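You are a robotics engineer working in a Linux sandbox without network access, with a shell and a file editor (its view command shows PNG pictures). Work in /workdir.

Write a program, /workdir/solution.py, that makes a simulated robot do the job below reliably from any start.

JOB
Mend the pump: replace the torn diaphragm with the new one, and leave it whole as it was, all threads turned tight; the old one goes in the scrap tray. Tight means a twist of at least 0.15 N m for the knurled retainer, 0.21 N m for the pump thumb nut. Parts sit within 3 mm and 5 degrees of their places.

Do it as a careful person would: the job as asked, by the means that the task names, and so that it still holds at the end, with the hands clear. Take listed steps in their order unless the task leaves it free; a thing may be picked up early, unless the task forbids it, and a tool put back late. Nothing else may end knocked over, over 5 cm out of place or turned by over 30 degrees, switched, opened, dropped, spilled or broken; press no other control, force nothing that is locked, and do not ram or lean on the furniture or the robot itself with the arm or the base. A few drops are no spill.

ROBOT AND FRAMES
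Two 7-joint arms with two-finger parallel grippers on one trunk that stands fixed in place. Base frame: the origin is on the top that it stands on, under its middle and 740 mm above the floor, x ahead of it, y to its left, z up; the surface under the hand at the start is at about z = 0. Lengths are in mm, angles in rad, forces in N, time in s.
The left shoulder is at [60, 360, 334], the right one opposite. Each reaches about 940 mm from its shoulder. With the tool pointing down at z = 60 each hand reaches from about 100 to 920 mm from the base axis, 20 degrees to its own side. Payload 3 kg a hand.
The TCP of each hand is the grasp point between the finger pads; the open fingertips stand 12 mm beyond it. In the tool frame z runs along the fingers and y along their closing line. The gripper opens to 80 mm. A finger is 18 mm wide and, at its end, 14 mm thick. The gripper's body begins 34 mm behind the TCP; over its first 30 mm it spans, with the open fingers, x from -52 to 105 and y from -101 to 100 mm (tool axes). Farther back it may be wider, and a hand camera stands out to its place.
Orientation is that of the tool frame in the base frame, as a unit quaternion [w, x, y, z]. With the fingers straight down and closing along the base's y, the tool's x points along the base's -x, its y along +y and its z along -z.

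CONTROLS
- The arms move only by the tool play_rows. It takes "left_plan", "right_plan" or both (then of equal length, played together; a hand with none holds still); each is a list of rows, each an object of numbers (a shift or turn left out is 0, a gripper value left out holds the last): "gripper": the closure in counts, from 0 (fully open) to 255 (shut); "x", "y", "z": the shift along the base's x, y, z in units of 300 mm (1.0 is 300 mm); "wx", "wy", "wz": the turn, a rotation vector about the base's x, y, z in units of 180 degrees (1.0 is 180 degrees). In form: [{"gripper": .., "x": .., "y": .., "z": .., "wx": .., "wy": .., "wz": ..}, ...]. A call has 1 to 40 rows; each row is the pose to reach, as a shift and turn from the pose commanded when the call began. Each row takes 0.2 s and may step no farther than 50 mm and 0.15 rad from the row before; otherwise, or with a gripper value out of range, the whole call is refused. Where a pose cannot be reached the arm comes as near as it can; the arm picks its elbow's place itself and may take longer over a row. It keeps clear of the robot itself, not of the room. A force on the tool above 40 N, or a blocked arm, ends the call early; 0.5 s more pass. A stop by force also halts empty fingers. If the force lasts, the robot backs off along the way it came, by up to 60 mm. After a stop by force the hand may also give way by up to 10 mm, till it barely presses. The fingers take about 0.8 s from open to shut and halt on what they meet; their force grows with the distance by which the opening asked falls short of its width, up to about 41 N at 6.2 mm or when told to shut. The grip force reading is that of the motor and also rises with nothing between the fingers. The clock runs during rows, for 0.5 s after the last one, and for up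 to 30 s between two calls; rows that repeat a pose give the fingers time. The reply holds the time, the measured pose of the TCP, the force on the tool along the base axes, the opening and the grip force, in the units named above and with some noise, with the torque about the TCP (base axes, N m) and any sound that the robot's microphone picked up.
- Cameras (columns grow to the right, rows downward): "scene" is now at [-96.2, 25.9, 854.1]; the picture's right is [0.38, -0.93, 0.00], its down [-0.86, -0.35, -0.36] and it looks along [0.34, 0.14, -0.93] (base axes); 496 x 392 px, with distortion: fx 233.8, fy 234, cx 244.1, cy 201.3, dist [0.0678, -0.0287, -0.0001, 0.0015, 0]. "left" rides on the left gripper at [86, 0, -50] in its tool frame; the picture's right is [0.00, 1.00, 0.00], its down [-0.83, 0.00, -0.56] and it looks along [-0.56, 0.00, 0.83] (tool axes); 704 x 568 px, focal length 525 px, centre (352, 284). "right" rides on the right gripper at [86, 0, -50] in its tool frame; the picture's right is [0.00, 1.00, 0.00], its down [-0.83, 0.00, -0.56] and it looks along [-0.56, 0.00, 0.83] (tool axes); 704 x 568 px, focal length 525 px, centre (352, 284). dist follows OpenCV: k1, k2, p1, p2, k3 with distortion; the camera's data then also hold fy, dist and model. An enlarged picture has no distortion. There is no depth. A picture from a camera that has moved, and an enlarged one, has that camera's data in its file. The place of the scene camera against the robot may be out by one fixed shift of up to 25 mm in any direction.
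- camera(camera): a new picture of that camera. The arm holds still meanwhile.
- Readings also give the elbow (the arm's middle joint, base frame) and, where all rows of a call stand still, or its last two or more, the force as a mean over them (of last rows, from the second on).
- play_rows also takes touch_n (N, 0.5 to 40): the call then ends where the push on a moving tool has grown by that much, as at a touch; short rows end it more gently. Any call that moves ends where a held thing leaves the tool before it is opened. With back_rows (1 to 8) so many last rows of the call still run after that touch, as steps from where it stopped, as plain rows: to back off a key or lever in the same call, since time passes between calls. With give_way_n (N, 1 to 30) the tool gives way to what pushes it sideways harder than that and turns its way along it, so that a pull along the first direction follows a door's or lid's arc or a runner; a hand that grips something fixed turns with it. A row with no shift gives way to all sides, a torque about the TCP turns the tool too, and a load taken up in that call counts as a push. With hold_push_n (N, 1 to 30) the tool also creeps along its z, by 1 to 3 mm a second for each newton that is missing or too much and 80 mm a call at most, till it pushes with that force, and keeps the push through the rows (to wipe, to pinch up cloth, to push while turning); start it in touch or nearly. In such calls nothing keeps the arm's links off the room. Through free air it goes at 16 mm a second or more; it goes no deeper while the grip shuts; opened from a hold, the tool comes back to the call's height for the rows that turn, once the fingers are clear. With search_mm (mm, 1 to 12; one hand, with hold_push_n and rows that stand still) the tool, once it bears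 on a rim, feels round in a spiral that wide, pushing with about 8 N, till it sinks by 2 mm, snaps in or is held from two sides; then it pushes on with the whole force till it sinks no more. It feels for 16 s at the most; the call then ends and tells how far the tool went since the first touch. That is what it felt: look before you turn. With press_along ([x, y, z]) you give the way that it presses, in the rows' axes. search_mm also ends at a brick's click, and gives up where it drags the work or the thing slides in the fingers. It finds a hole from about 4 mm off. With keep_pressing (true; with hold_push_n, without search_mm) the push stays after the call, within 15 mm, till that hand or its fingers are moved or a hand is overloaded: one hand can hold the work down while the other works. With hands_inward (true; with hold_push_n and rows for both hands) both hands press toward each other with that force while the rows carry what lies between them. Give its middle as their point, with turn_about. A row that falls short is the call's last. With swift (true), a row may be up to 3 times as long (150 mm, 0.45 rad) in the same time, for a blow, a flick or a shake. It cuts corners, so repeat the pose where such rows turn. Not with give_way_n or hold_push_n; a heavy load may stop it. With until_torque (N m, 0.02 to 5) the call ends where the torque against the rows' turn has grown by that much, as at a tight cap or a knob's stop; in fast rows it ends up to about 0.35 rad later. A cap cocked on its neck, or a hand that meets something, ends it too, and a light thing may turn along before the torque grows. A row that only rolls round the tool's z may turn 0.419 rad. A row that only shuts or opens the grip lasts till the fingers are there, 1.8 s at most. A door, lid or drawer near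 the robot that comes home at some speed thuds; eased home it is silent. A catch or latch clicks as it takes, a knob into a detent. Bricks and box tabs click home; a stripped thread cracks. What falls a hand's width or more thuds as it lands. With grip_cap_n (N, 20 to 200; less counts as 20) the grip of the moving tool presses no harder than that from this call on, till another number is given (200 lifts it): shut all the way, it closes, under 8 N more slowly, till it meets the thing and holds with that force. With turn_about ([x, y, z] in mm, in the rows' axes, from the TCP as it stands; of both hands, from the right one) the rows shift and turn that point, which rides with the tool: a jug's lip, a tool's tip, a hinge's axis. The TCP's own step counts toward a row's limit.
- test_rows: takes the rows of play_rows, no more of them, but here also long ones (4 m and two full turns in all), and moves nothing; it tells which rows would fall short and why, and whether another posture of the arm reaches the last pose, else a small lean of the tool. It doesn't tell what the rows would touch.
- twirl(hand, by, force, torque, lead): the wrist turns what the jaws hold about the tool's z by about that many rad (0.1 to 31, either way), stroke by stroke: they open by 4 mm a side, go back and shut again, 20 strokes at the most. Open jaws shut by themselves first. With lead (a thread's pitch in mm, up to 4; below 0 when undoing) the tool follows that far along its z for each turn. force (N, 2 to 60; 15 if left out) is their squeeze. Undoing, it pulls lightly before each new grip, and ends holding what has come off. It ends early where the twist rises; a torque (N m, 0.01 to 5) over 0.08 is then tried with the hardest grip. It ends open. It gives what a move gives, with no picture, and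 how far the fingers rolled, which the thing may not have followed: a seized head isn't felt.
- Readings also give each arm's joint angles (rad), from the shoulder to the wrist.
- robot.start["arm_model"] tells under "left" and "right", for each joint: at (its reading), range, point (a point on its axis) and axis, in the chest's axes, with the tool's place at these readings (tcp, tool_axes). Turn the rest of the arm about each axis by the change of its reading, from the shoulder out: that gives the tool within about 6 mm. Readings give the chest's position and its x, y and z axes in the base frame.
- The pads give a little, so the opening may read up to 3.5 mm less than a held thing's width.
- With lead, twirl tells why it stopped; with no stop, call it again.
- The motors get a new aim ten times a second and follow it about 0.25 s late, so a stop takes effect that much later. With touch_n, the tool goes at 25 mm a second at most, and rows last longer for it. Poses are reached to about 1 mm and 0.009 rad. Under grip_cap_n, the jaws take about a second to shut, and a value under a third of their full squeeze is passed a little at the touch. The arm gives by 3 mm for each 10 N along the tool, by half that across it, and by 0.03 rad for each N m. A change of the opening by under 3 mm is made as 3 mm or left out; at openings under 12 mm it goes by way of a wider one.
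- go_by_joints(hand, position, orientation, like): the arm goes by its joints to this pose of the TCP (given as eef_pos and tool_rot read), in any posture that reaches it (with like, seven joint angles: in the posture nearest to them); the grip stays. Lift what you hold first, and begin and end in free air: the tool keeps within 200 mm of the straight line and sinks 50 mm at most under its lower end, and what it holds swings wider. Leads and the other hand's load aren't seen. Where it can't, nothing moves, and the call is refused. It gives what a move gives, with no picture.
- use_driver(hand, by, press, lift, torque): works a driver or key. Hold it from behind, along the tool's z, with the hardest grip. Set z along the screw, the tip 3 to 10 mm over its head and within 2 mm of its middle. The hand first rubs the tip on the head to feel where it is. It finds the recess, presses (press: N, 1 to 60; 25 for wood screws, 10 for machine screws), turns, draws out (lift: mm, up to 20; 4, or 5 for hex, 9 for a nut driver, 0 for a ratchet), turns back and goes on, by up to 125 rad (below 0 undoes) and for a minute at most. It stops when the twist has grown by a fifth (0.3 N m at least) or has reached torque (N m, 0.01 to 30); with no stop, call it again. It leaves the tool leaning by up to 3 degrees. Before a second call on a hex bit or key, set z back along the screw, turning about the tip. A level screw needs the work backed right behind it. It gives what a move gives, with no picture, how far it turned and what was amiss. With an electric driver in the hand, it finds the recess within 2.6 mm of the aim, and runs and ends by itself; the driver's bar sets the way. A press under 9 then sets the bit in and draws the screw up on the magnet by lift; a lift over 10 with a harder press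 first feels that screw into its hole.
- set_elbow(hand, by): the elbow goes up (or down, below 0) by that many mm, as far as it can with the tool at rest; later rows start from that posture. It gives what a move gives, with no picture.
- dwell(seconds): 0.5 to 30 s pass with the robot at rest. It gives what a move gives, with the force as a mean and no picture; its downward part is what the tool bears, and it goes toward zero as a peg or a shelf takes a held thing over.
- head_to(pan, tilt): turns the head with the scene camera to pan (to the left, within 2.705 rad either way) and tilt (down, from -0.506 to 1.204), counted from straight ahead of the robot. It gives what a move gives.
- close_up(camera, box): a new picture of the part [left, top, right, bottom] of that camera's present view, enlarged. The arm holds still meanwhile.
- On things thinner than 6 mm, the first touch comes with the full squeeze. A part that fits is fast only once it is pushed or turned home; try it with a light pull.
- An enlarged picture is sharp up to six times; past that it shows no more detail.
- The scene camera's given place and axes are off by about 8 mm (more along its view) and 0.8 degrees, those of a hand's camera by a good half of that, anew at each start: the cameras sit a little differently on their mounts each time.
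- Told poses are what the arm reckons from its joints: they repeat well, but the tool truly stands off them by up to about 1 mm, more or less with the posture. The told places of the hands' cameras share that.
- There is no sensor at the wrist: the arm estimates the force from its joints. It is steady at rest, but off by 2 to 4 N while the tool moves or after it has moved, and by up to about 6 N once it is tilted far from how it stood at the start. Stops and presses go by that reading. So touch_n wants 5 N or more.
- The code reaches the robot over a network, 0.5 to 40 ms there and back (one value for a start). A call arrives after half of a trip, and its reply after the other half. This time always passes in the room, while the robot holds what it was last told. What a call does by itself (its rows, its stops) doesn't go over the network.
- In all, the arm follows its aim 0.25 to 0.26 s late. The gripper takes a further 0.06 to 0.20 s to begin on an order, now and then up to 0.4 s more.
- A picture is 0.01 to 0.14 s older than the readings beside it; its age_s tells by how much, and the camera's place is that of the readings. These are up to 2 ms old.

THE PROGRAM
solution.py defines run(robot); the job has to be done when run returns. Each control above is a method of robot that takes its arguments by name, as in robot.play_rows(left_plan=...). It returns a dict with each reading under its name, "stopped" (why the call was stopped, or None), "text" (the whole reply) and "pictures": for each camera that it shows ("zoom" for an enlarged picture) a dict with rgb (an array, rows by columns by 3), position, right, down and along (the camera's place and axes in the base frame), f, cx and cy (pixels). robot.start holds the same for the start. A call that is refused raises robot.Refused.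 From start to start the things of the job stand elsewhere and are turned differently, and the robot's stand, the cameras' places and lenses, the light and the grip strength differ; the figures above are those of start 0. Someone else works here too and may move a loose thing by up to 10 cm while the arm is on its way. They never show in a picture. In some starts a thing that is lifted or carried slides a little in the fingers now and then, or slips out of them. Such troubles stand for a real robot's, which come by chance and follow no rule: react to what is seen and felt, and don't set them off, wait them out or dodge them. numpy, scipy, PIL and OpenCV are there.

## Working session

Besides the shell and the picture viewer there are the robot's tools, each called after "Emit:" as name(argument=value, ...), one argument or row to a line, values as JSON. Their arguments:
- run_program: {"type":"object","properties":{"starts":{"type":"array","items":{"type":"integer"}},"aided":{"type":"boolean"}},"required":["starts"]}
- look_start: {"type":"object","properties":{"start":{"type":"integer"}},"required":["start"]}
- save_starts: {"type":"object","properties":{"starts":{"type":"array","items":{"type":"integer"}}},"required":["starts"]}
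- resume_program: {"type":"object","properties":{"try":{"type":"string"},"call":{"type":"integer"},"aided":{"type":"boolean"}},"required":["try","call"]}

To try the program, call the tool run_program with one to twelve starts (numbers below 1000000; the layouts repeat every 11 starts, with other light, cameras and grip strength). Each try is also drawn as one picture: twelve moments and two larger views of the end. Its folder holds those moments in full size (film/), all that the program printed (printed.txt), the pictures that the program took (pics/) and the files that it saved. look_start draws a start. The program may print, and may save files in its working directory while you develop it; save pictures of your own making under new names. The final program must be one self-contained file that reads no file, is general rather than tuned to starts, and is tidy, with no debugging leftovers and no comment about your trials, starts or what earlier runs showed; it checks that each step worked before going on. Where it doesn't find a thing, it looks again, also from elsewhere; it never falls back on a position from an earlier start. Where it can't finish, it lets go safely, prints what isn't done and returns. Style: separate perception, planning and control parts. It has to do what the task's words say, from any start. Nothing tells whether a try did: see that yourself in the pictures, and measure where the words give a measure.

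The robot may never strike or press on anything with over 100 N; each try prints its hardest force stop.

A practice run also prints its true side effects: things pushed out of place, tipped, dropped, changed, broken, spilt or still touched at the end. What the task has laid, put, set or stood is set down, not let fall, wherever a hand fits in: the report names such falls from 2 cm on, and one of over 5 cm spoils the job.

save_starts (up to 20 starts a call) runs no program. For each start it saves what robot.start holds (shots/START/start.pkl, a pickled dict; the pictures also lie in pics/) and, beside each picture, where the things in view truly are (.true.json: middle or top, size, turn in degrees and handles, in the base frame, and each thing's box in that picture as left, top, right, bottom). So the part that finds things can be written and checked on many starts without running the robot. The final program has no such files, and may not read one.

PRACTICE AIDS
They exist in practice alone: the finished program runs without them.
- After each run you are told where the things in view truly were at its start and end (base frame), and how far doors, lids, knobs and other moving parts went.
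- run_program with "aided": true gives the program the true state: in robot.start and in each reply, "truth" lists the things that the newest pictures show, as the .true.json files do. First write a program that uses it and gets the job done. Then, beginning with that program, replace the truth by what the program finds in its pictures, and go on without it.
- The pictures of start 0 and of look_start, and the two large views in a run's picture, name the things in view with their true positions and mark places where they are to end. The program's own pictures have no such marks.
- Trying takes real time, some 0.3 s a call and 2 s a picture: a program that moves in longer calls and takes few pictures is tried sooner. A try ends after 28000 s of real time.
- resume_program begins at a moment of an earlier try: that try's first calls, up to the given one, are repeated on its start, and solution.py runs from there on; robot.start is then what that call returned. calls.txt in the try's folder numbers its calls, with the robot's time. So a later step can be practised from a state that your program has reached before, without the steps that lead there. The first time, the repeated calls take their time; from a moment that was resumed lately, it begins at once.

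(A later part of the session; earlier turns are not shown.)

```bash
cd /workdir && wc -l src/*.py && ls runs | tail -15
```

```text
  145 src/a_geom.py
  245 src/b_parts.py
  422 src/c_percept.py
  280 src/d_plan.py
  323 src/e_control.py
  522 src/f_job.py
 1937 total
027_start29
027_start30
027_start31
027_start32
027_start41
028_start42
028_start43
028_start44
028_start45
028_start46
028_start47
028_start48
028_start49
028_start50
028_start51
```

```bash
cd /workdir && cat src/a_geom.py src/b_parts.py
```

```text
"""Replace the diaphragm of the pump and put the pump together again.

Lengths are in mm, angles in rad.  A pose is a 4 x 4 matrix, in the base frame unless said
otherwise.  The file runs from geometry and the parts' shapes through perception, planning and
control to the job itself.
"""
from contextlib import suppress
from dataclasses import dataclass
from functools import partial
from itertools import chain, islice, product, repeat

import cv2
import numpy as np
from scipy.spatial.transform import Rotation


class Trouble(Exception):
    """A step did not work."""


class Unreachable(Trouble):
    """A hand has no way to a pose."""


class Lost(Exception):
    """A step is past mending."""


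# --------------------------------------------------------------------------------------------
# Geometry
# --------------------------------------------------------------------------------------------

def frame(position=(0, 0, 0), rotation=(0, 0, 0)):
    """The pose with this position and this rotation vector."""
    pose = np.eye(4)
    pose[:3, :3] = cv2.Rodrigues(np.array(rotation, float))[0]
    pose[:3, 3] = position
    return pose


def level(xy, z=0.0, yaw=0.0):
    """The pose of a thing that stands level."""
    return frame((xy[0], xy[1], z), (0, 0, yaw))


def shifted(pose, shift):
    return frame(shift) @ pose


def raised(pose, by):
    return shifted(pose, (0, 0, by))


def turned(pose, by):
    return pose @ level((0, 0), 0, by)


def leaning(pose, by):
    return pose @ frame(rotation=(0, by, 0))


def at_height(pose, z):
    return raised(pose, z - pose[2, 3])


def carry(pose, points):
    """Points given in a pose's own frame, in the frame that holds the pose."""
    return np.asarray(points, float) @ pose[:3, :3].T + pose[:3, 3]


def inverse(pose):
    return np.linalg.inv(pose)


def turn_between(start, end, near=(0, 0, 0)):
    """The rotation vector that takes one pose's axes to the other's, the nearest to a given one."""
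    turn = Rotation.from_matrix(end[:3, :3] @ start[:3, :3].T).as_rotvec()
    other_way = turn * (1 - 2 * np.pi / max(np.linalg.norm(turn), 1e-9))
    return min(turn, other_way, key=lambda vector: distance(vector, near))


def place_of(pose):
    return pose[:2, 3].copy()


def yaw_of(pose):
    return float(np.arctan2(pose[1, 0] - pose[0, 1], pose[0, 0] + pose[1, 1]))


def lean_of(pose):
    """The rotation vector that tips a level pose of the same yaw into this one."""
    return turn_between(level((0, 0), 0, yaw_of(pose)), pose)


def tilt_of(pose):
    return float(np.arccos(np.clip(pose[2, 2], -1, 1)))


def pitch_of(pose):
    """How far a pose's z axis leans toward x."""
    return float(np.arctan2(pose[0, 2], pose[2, 2]))


def angle_between(start, end):
    return float(np.linalg.norm(turn_between(start, end)))


def heading(yaw):
    return np.array([np.cos(yaw), np.sin(yaw)])


def bearing(vector):
    return float(np.arctan2(vector[1], vector[0]))


def distance(a, b):
    return float(np.linalg.norm(np.subtract(a, b)))


def wrapped(angle, around=0.0, period=2 * np.pi):
    """The equal angle that lies nearest to `around`."""
    return (angle - around + period / 2) % period - period / 2 + around


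def lifted(outline, z):
    return np.c_[outline, np.full(len(outline), float(z))]


def box(x0, x1, y0, y1):
    return np.array([(x0, y0), (x1, y0), (x1, y1), (x0, y1)], float)


def circle(radius, x=0.0, y=0.0, corners=48):
    angles = np.linspace(0, 2 * np.pi, corners, endpoint=False)
    return np.c_[x + radius * np.cos(angles), y + radius * np.sin(angles)]


def rounded(length, width, radius, facets=3):
    """A rectangle whose corners are rounded in a few facets."""
    signs = ((1, 1), (-1, 1), (-1, -1), (1, -1))
    return np.array([np.multiply(sign, (length / 2 - radius, width / 2 - radius))
                     + radius * heading((quarter + facet / facets) * np.pi / 2)
                     for quarter, sign in enumerate(signs) for facet in range(facets + 1)])


# --------------------------------------------------------------------------------------------
# The things of the job, each with its origin in the middle of its underside
# --------------------------------------------------------------------------------------------

@dataclass
class Solid:
    """An upright convex prism; without `edges` it only hides what lies behind it."""
    outline: np.ndarray
    foot: float
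    top: float
    edges: bool = True

    def faces(self):
        sides = np.roll(self.outline, -1, 0) - self.outline
        normals = np.c_[sides[:, 1], -sides[:, 0], np.zeros(len(sides))]
        normals /= np.linalg.norm(normals, axis=1)[:, None]
        limits = np.r_[(normals[:, :2] * self.outline).sum(1), self.top, -self.foot]
        return np.vstack([normals, (0, 0, 1), (0, 0, -1)]), limits

    def corners(self):
        return np.vstack([lifted(self.outline, z) for z in (self.foot, self.top)])

    def gaps(self, points):
        """How far the points lie outside, at the least."""
        normals, limits = self.faces()
        return (points @ normals.T - limits).max(-1)

    def hides(self, points, eye):
        """Which points cannot be seen from the eye because this solid is in between."""
        normals, limits = self.faces()
        room = limits - 0.15 - points @ normals.T
        speed = (eye - points) @ normals.T
        when = room / np.where(np.abs(speed) < 1e-9, 1e-9, speed)
        enters = np.where(speed < 0, when, 0).max(1)
        leaves = np.where(speed >= 0, when, 1).min(1)
        return enters < leaves


class Shape:
    """Solids, and flat outlines on them, sampled as points along their edges.

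    The top of the first solid is the face by whose outline and colour the shape is known.
    """

    def __init__(self, solids, marks=()):
        self.solids, self.marks = list(solids), list(marks)
        lines = [(solid.outline, z) for solid in self.solids if solid.edges
                 for z in (solid.top, solid.foot)] + self.marks
        samples = [self._sample(outline, z) for outline, z in lines]
        self.points, self.tangents = (np.vstack(part) for part in zip(*samples))
        self.top = self.solids[0].top
        rim = samples[0][0]
        self.face = (0.8 * rim + 0.2 * rim.mean(0))[::max(1, len(rim) // 24)]
        self.core = self.face - (0, 0, (self.top - self.solids[0].foot) / 2)

    @staticmethod
    def _sample(outline, z, spacing=2.0):
        sides = np.roll(outline, -1, 0) - outline
        lengths = np.linalg.norm(sides, axis=1)
        count = int(np.clip(lengths.sum() / spacing, 20, 160))
        along = (np.arange(count) + 0.5) * lengths.sum() / count
        side = np.searchsorted(np.cumsum(lengths), along)
        tangents = sides[side] / lengths[side, None]
        points = outline[side] + tangents * (along - (np.cumsum(lengths) - lengths)[side])[:, None]
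        return lifted(points, z), lifted(tangents, 0.0)

    @staticmethod
    def joined(members):
        """One shape from several, each given with its shift and whether its edges count."""
        solids = [Solid(s.outline + shift[:2], s.foot + shift[2], s.top + shift[2], s.edges and edges)
                  for shape, shift, edges in members for s in shape.solids]
        marks = [(outline + shift[:2], z + shift[2])
                 for shape, shift, edges in members if edges for outline, z in shape.marks]
        return Shape(solids, marks)

    def shown(self, points, eye):
        return ~np.any([solid.hides(points, eye) for solid in self.solids], axis=0)

    def gaps(self, points):
        return np.min([solid.gaps(points) for solid in self.solids], axis=0)


# Colours as ranges of log(red / green) and log(green / blue), counted from those of the table.
TABLE = ((-0.10, -0.16), (0.10, 0.16))
GREY = ((-0.40, -0.55), (-0.09, -0.12))
BEIGE = ((-0.30, -0.32), (-0.07, 0.00))
BROWN = ((-0.17, -0.30), (0.20, 0.15))
BLUE = ((-3.0, -3.0), (-0.20, -0.46))
GREEN = ((-3.0, -0.20), (-0.40, 3.0))
RED = ((0.25, -3.0), (3.0, 0.10))

STUD_X, STUD_TOP, SCREW_TOP = 44.0, 142.0, 90.0
TRAY_FLOOR, BOARD_TOP, SPARE_HEIGHT = 4.0, 8.0, 20.0
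FINGERTIP = 12.0


@dataclass(eq=False)
class Thing:
    """`period` is the turn after which it looks the same: 0 if it is round.

    A hollow thing has `walls`, which a hand has to keep clear of instead of its shape.
    """
    name: str
    shape: Shape
    colour: tuple
    period: float
    pose: np.ndarray = None
    walls: Shape = None

    def gaps(self, points):
        return (self.walls or self.shape).gaps(carry(inverse(self.pose), points))

    def holds(self, point):
        return self.shape.gaps(carry(inverse(self.pose), point)) < 0

    def shows(self, point, eye):
        """Whether a point can be seen past this thing."""
        point, eye = carry(inverse(self.pose), [point, eye])
        return (self.walls or self.shape).shown(point[None], eye)[0]


@dataclass
class Thread:
    """Of its `length` in turns, the part is screwed on by `turns`.

    `sweep` is the turn that the hand has room for, `torque` what counts as tight (N m).
    """
    pitch: float
    length: float
    turns: float
    sweep: float
    torque: float


@dataclass(eq=False)
class Part(Thing):
    """A part of the pump.

    `seat` is its pose on the pump, turned as the hand has to hold it; `pin` is the height of
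    the stud or screw that it goes over; `grip` is the TCP's height over its underside, and
    `lowest` the least height of the TCP at which the hand clears the pump.  A part may be laid
    on another one, its `stand`: that saves room, and the fingers get well round a thin part.
    It is `astray` if it lies where no hand of the robot has laid it.
    """
    width: float = 0.0
    grip: float = 0.0
    seat: np.ndarray = None
    pin: float = STUD_TOP
    lowest: float = 99.0
    reversible: bool = True
    thread: Thread = None
    stand: Thing = None
    astray: bool = False

    @property
    def middle(self):
        return carry(self.pose, (0, 0, self.shape.top / 2))


def plate(width, height, marks=()):
    holes = [circle(4.5, x) for x in (-STUD_X, STUD_X)]
    return Shape([Solid(rounded(112, width, 12), 0, height)],
                 [(outline, height) for outline in holes + list(marks)])


def ring(radius, bore, height):
    return Shape([Solid(circle(radius), 0, height)], [(circle(bore), z) for z in (0, height)])


def make_nut(x):
    shape = Shape([Solid(circle(14.2), 6, 17), Solid(circle(8), 0, 6)], [(circle(4.2), z) for z in (0, 17)])
    return Part("thumb nut", shape, GREY, 0, width=28, grip=15, reversible=False,
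                seat=level((x, 0), 131, 1.5), thread=Thread(1.25, 6.4, 6.4, 3.0, 0.21))


def make_plates():
    """The plates from the top one down."""
    block = plate(50, 20)
    barbs = [(box(x - 3.3, x + 3.3, -45, -31), 10) for x in (-17.5, 17.5)]
    block = Shape(block.solids + [Solid(box(-23, 23, -45, -25), 5, 9.5, False)], block.marks + barbs)
    gasket = plate(56, 4, [circle(12, x) for x in (-17, 17)])
    valve = plate(48, 9, [circle(8, x) for x in (-17, 17)])
    chamber = plate(56, 16, [circle(19)])
    plates = [Part("pump head", block, BLUE, 2 * np.pi, width=50, grip=14, seat=level((0, 0), 111)),
              Part("head gasket", gasket, GREEN, np.pi, width=55, grip=5, seat=level((0, 0), 107)),
              Part("valve plate", valve, BEIGE, np.pi, width=48, grip=13.3, seat=level((0, 0), 98)),
              Part("chamber plate", chamber, GREY, np.pi, width=56, grip=17, seat=level((0, 0), 82))]
    for stand, part in zip(plates, plates[1:]):
        part.stand = stand
    return plates


def make_retainer():
    return Part("retainer", ring(13.15, 3.2, 13), GREY, 0, width=26, grip=15,
                seat=level((0, 0), 82, 0.75), pin=SCREW_TOP, thread=Thread(0.8, 6.6, 6.6, 1.5, 0.15))


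def make_diaphragm(name, colour, stand):
    return Part(name, ring(26, 3.6, 4), colour, 0, width=50.5, grip=7,
                seat=level((0, 0), 78, 0.62), pin=SCREW_TOP, lowest=85, stand=stand)


def make_tray():
    sides = [box(-65, 65, a, b) for a, b in ((-65, -61), (61, 65))]
    sides += [box(a, b, -65, 65) for a, b in ((-65, -61), (61, 65))]
    walls = Shape([Solid(box(-65, 65, -65, 65), 0, TRAY_FLOOR)] + [Solid(side, 0, 35) for side in sides])
    return Thing("scrap tray", Shape([Solid(rounded(130, 130, 10), 0, 35)]), RED, np.pi / 2, walls=walls)


class Pump(Thing):
    """The pump's body with the parts that are on it; x points from the stack to the motor."""
    BASE = box(-65, 155, -55, 55)
    TAIL = np.array([-61.0, 0.0, 0.0])
    MOTOR_GRIP, MOTOR_WIDTH = level((125, 0), 38), 54.6
    NOOKS = lifted([(0, 0), (100, 45), (100, -45), (95, 0), (10, 50), (10, -50), (-75, 0)], 0)
    BODY = Shape([Solid(BASE, 0, 6),
                  Solid(box(-58, 58, -32, 32), 6, 66, False),
                  Solid(box(58, 146, -27, 27), 12, 65, False),
                  Solid(circle(22), 66, 78),
                  Solid(circle(2.5, corners=12), 78, SCREW_TOP, False)]
                 + [Solid(circle(4, x, corners=12), 66, STUD_TOP - 1, False)
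                    for x in (-STUD_X, STUD_X)],
                 [(circle(3.15, x), STUD_TOP) for x in (-STUD_X, STUD_X)])

    def __init__(self, parts):
        super().__init__("pump", self.BODY, GREY, 2 * np.pi)
        self.assemble(parts)

    def seat_of(self, part):
        return self.pose @ part.seat

    def without(self, part):
        return [other for other in self.parts if other is not part]

    def assemble(self, parts):
        self.parts = list(parts)
        plates = sorted((p for p in self.parts if p.period), key=lambda p: -p.seat[2, 3])
        rings = [part for part in self.parts if not part.period]
        self.colour = plates[0].colour if plates else (BLUE[0], GREY[1])
        members = [(part.shape, part.seat[:3, 3], part is plates[0]) for part in plates]
        members.append((self.BODY, np.zeros(3), True))
        members += [(part.shape, part.seat[:3, 3], True) for part in rings]
        self.shape = Shape.joined(members)
```

```bash
cd /workdir && cat src/d_plan.py
```

```text
# --------------------------------------------------------------------------------------------
# Planning
# --------------------------------------------------------------------------------------------

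BASES = {"left": np.array([60.0, 360.0]), "right": np.array([60.0, -360.0])}
TRAVEL = 185.0      # a hand at this height, and what it holds, passes over the pump
OVERHEAD = 335.0    # and at this one over everything
HOVER = 80.0        # from so far above, the camera looks straight at what is then gripped
PLAY = 14.0         # how much wider than a part the fingers open
WHEELING_LAG = 2.5  # by so much the pump falls short of a run
LEANS = (-0.85, 0.48)  # so far a hand on the table may lean from its camera, and toward it
ALL_TURNS = np.pi / 8 * np.arange(-7, 9)
MAST_CLEARANCE = 85.0
ROBOT_ZONE = 170.0  # behind this x stand only the arms and the mast, which the robot itself avoids
CAMERA, CAMERA_AXIS = np.array([86.0, 0.0, 50.0]), np.array([-0.561, 0.0, -0.828])
PALM = Shape([Solid(box(-22, 22, -101, 101), 34, 150), Solid(box(-52, -22, -15, 15), 46, 150),
              Solid(box(70, 105, -25, 25), 45, 150)])


def finger_points(opening):
    return np.array([(x, side * (opening / 2 + y), z) for x in (-9, 9) for side in (1, -1)
                     for y, z in ((0, -FINGERTIP), (14, -FINGERTIP), (20, 10))])


def palm_points():
    """Points on the outside of a hand's body, of its box and camera, and of the wrist."""
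    body = [(x, y, 34) for x in (-22, 22) for y in np.linspace(-101, 101, 9)]
    mounted = [(x, y, 45) for x in (-52, 70, 105) for y in (-25, 25)]
    return np.vstack([body, mounted] + [lifted(circle(52, corners=8), z) for z in (150, 240, 320)])


def hand_points(opening):
    return np.vstack([finger_points(opening), palm_points()])


def carry_all(poses, points):
    poses = np.asarray(poses)
    return np.einsum("nij,mj->nmi", poses[:, :3, :3], points) + poses[:, None, :3, 3]


def shortfall(have, want):
    return np.maximum(0.0, np.subtract(want, have)) ** 2


def floor_gap(floor, points):
    return np.where(points[..., 0] > ROBOT_ZONE, floor.gaps(points), np.inf).min(-1)


def table_gap(pose, opening):
    """How far a hand may still sink before it is too near the table."""
    return min(carry(pose, finger_points(opening))[:, 2].min() - 0.6, carry(pose, palm_points())[:, 2].min() - 5)


def nearness(gap):
    return 4 * shortfall(gap, 10) + 200 * shortfall(gap, 4)


def crowding(floor, things, points):
    """For each set of points, a cost for coming near unknown ground or the things."""
    return shortfall(floor_gap(floor, points), 20) + sum(nearness(thing.gaps(points).min(-1)) for thing in things)


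def hovering(grip, height=HOVER):
    return grip @ frame((0, 0, height))


def grip_on_pump(pump, part):
    seat = pump.seat_of(part)
    return at_height(seat, max(part.lowest, seat[2, 3] + part.grip))


def looking_at(place, reach, yaw=np.pi, lean=0.595):
    """The hand's pose that aims its camera at a place; at the usual lean, from straight above."""
    return leaning(level(place, 0, yaw), -lean) @ frame(-CAMERA - reach * CAMERA_AXIS)


def with_room(floor, poses):
    return [pose for pose in poses if floor.gaps(carry(pose, hand_points(80))).min() > 10]


def plan_lookouts(floor, place):
    """Poses from which to look for a thing: aimed at a place, then round about it."""
    return with_room(floor, [looking_at(place + offset, 445, yaw, lean)
                             for yaw, lean in ((np.pi, 0.595), (-1.8, 0.45), (np.pi, 0.0), (1.2, 0.2))
                             for offset in ((0, 0), (130, 60), (60, -140), (-90, 0))])


def plan_close_looks(floor, pump, base, point):
    """Poses from which to see a point from several sides, the near ones first."""
    facing = bearing(base - point[:2])
    sides = ((0, 0.595), (1.3, 0.1), (-1.3, 0.1), (0, 0.1), (2.3, 0.1), (-2.3, 0.1), (1.3, 0.595), (-1.3, 0.595))
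    poses = [raised(looking_at(point, reach, facing + turn, lean), point[2])
             for reach in (290, 445) for turn, lean in sides]
    return with_room(floor, [pose for pose in poses if pump.shows(point, carry(pose, CAMERA))])


def beside_base(base, azimuth, radius, z, lean=0.0):
    """A hand's pose by its bearing and distance from a base, with the camera on the far side."""
    return leaning(level(base + radius * heading(azimuth), z, azimuth), lean)


def plan_close_grip(base, part):
    """For a part close by a base: poses from which to see it, and the one in which to grip it."""
    azimuth, radius = bearing(place_of(part.pose) - base), distance(place_of(part.pose), base)
    lean, z = np.clip((230 - radius) / 400, 0, 0.2), part.pose[2, 3]
    outlook = beside_base(base, azimuth, radius + 55, 75, lean / 2)
    views = [turned(outlook, 0.4), turned(outlook, -0.4),
             beside_base(base, azimuth, radius + 15, 52, lean)]
    return views, beside_base(base, azimuth, radius, max(z + 5, FINGERTIP + 0.6 + 5 * lean), lean)


def wheeled(pose, turn, run):
    """Where the pump stands after a turn about its tail and a run along its length."""
    return turned(pose @ frame(Pump.TAIL), turn) @ frame((run, 0, 0) - Pump.TAIL)


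def wheeling_path(pose, moves, turn_step=0.05, run_step=10.0):
    """The pump's poses along some moves, each of them a turn or a run."""
    path = [pose]
    for turn, run in moves:
        count = int(np.ceil(max(abs(turn) / turn_step, abs(run) / run_step)))
        path += [wheeled(path[-1], turn * k / count, run * k / count) for k in range(1, count + 1)]
    return path


def plan_way_out(floor, tray, home):
    """Moves that bring the pump to where the right hand has room to turn on its nuts."""
    outline = Shape([Solid(Pump.BASE, 0, 6)]).points[::8]
    swing = lifted(circle(108, corners=24), TRAVEL)

    def cost_of_place(turn, run):
        pose = wheeled(home, turn, run)
        nuts = carry(pose, [(STUD_X, 0, 0), (-STUD_X, 0, 0)])
        return (shortfall(np.linalg.norm(nuts[:, :2] - BASES["left"], axis=1).min(), 252)
                + shortfall(np.linalg.norm(nuts, axis=1).min(), 238)
                + 1e4 * shortfall(-abs(wrapped(yaw_of(pose) + 1.35)), -0.5)
                + 0.1 * crowding(floor, [], (nuts[:, None] + swing).reshape(-1, 3))
                + 10 * abs(turn) + 0.1 * run + 30 * bool(turn or run))

    def cost_of_way(turn, run):
        path = wheeling_path(home, [(turn, 0), (0, run)], 0.15, 25.0)
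        hands = carry_all(path, carry(Pump.MOTOR_GRIP, hand_points(80)))
        return np.max(crowding(floor, [tray], carry_all(path, outline)) + crowding(floor, [tray], hands))

    places = sorted((cost_of_place(turn, run), turn, run)
                    for turn in 0.05 * np.arange(-30, 31) for run in range(0, 300, 6))
    least, moves = np.inf, []
    for cost, turn, run in places:
        if cost >= least:
            break
        cost += cost_of_way(turn, run)
        if cost < least:
            least, moves = cost, [move for move in ((turn, 0), (0, run)) if any(move)]
    return moves


def plan_way_back(pose, home):
    """Moves that bring the pump to its home: aim it, run it, turn it straight."""
    way = carry(inverse(pose), carry(home, Pump.TAIL))[:2] - Pump.TAIL[:2]
    aim = wrapped(bearing(way), period=np.pi) if abs(way[1]) > 1.0 else 0.0
    if abs(aim) > 0.3 and np.linalg.norm(way) < 20:
        return [(0, 5.0)] + plan_way_back(wheeled(pose, 0, 5.0), home)
    run = way @ heading(aim)
    return [(aim, 0), (0, run + np.clip(run, -WHEELING_LAG, WHEELING_LAG)),
            (wrapped(yaw_of(home) - yaw_of(pose) - aim), 0)]


def plan_spot(floor, things, part, shape):
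    """A pose on the table with room for a shape, and for the hand that lays the part there."""
    spots = np.array([level((x, y), 0, yaw) for x in range(280, 700, 8) for y in range(-230, 0, 10)
                      for yaw in (-1.57, -1.87, -1.27)
                      if 345 < distance((x, y), BASES["right"]) < 700])
    hand = hand_points(part.width + PLAY) + (0, 0, max(part.grip, FINGERTIP))
    body = np.vstack([shape.points[::10], shape.face[::2] * (0.7, 0.3, 0)]) * (1, 1, 0)
    cost = crowding(floor, things, carry_all(spots, np.vstack([hand, body])))
    return spots[np.argmin(cost + 0.5 * spots[:, 0, 3] + 20 * np.abs(spots[:, 0, 0]))]


def rank_poses(floor, things, base, poses, opening, liking):
    """A hand's poses in the order to try them: first those with room for the hand and the arm."""
    def awkwardness(pose):
        outward = bearing(place_of(pose) - base)
        wrist, beyond = carry(pose, [(0, 0, 210), (0, 0, 600)])[:, :2] - base
        roll = wrapped(yaw_of(pose) - outward - np.sign(base[1]) * 2.35)
        return (shortfall(np.linalg.norm(wrist), 310) + 4 * shortfall(beyond @ heading(outward), 310)
                + 500 * shortfall(2.0, abs(roll)))

    hands = carry_all(poses, np.vstack([hand_points(opening), palm_points() + (0, 0, HOVER)]))
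    edges = np.vstack([carry(thing.pose, thing.shape.points[::5]) for thing in things])
    crowded = (crowding(floor, things, hands) + 200 * shortfall(floor_gap(floor, hands), 0)
               + nearness(PALM.gaps(carry_all(inverse(poses), edges)).min(1))
               + shortfall(np.linalg.norm(hands[..., :2], axis=2).min(1), MAST_CLEARANCE))
    return [poses[index] for index in np.argsort(crowded + liking + [awkwardness(pose) for pose in poses])]


def possible_grips(part):
    """The hand's poses round a part, each with a cost for the work that is left to do after it.

    The fingers close across the part's axis.  For a part that is astray the hand may also lean
    about their closing line; as a last resort it takes a small part from above as that lies.
    """
    half, flat = part.shape.top / 2, abs(part.pose[2, 2])
    turns = (0, np.pi) if part.period or flat < 0.8 else ALL_TURNS
    slides = (0, -33, 33) if part.period and part.astray else (0,)
    leans = np.pi / 30 * np.arange(1, 4 if part.period else 31) if part.astray else []
    for turn, slide in product(turns, slides):
        middle = part.pose @ level((slide, 0), half, turn)
        cost = (600 if part.period else 20) * abs(turn) + 40 * abs(slide)
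        yield hovering(middle, part.grip - half), cost
        for lean in np.r_[leans, np.negative(leans)]:
            left_over = abs(lean - np.clip(lean, *LEANS))
            yield (raised(leaning(middle, lean), flat * (part.grip - half)),
                   cost + 400 + 300 * abs(lean) + 3000 * left_over)
    if part.thread and flat < 0.95:
        for turn in ALL_TURNS:
            yield level(part.middle, part.middle[2], turn), 5000


def plan_grips(floor, things, base, part):
    """The hand's poses in which to grip a part that lies about, the best first."""
    opening, poses, liking = part.width + PLAY, [], []
    for pose, cost in possible_grips(part):
        rise = max(0.0, -table_gap(pose, opening))
        if tilt_of(pose) < -LEANS[0] and rise < 8:
            poses.append(raised(pose, rise))
            liking.append(cost + 600 * tilt_of(pose) ** 2 + 30 * rise ** 2)
    if not poses:
        raise Lost(f"the {part.name} lies so that no hand can grip it")
    return rank_poses(floor, things, base, poses, opening, liking)


def plan_layings(floor, things, base, part, spot, hold):
    """The hand's poses that lay a held part on a spot, as upright as the hand can hold it."""
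    hand = leaning(np.eye(4), np.clip(-pitch_of(hold), *LEANS))
    x, y, _ = carry(hand @ hold, (0, 0, part.shape.top / 2))
    hand = shifted(hand, (-x, -y, -carry(hand @ hold, part.shape.points)[:, 2].min()))
    poses = [turned(spot, turn - yaw_of(hand @ hold)) @ hand for turn in ALL_TURNS]
    liking = (3000 if part.period else 20) * np.abs(ALL_TURNS)
    return rank_poses(floor, things, base, poses, part.width + PLAY, liking)


def plan_scrapping(floor, things, base, tray, hold):
    """The hand's poses that lay a held diaphragm in the tray, leaning where the arm needs it."""
    outward = bearing(place_of(tray.pose) - base)
    place = place_of(tray.pose) + 12 * heading(outward)
    choices = [(turn, lean) for turn in np.linspace(-1.6, 1.6, 9) for lean in (0, 0.12, 0.24, 0.36)]
    poses = []
    for turn, lean in choices:
        pose = leaning(level(place, 0, outward + np.pi + turn), -lean)
        fingers, palm, rim = (carry(pose, points)[:, 2].min() for points in
                              (finger_points(60), palm_points(), carry(hold, lifted(circle(26), 0))))
        poses.append(raised(pose, max(TRAY_FLOOR + 2.5 - min(fingers, rim), tray.shape.top + 3 - palm)))
    liking = [20 * abs(turn) + 300 * lean for turn, lean in choices]
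    return rank_poses(floor, things, base, poses, 60, liking)


def plan_routes(floor, path_through, start, goal):
    """Ways for a hand from one pose to another, as lists of poses, the best first."""
    if (distance(place_of(start), place_of(goal)) < 15 and start[2, 3] > goal[2, 3] - 15
            and angle_between(start, goal) < 0.2):
        return [[goal]]
    up, over = (at_height(pose, max(pose[2, 3], TRAVEL)) for pose in (start, goal))
    high_up, high_over = (at_height(pose, max(pose[2, 3], OVERHEAD)) for pose in (start, goal))
    corners = [level((x, y), TRAVEL, yaw) for x in (240, 290) for y in (-140, -90, -40, 40)
               for yaw in (yaw_of(start), yaw_of(goal))]
    ways = [[], [high_up], [high_over], [high_up, high_over]]
    ways += [[corner] for corner in corners]
    ways += [[corner, at_height(corner, OVERHEAD)] for corner in corners if goal[2, 3] > 300]
    ways += [[at_height(corner, OVERHEAD), corner] for corner in corners if start[2, 3] > 300]
    hand = hand_points(80)

    def cost(way):
        path = np.array(path_through([up] + way + [over], 30.0, 0.3))
        path = path[path[:, 2, 3] > TRAVEL - 1]
        length = np.linalg.norm(np.diff(path[:, :3, 3], axis=0), axis=1).sum()
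        return length + 2 * crowding(floor, [], carry_all(path, hand)).max()

    return [[up] + way + [over, goal] for way in sorted(ways, key=cost)]
```

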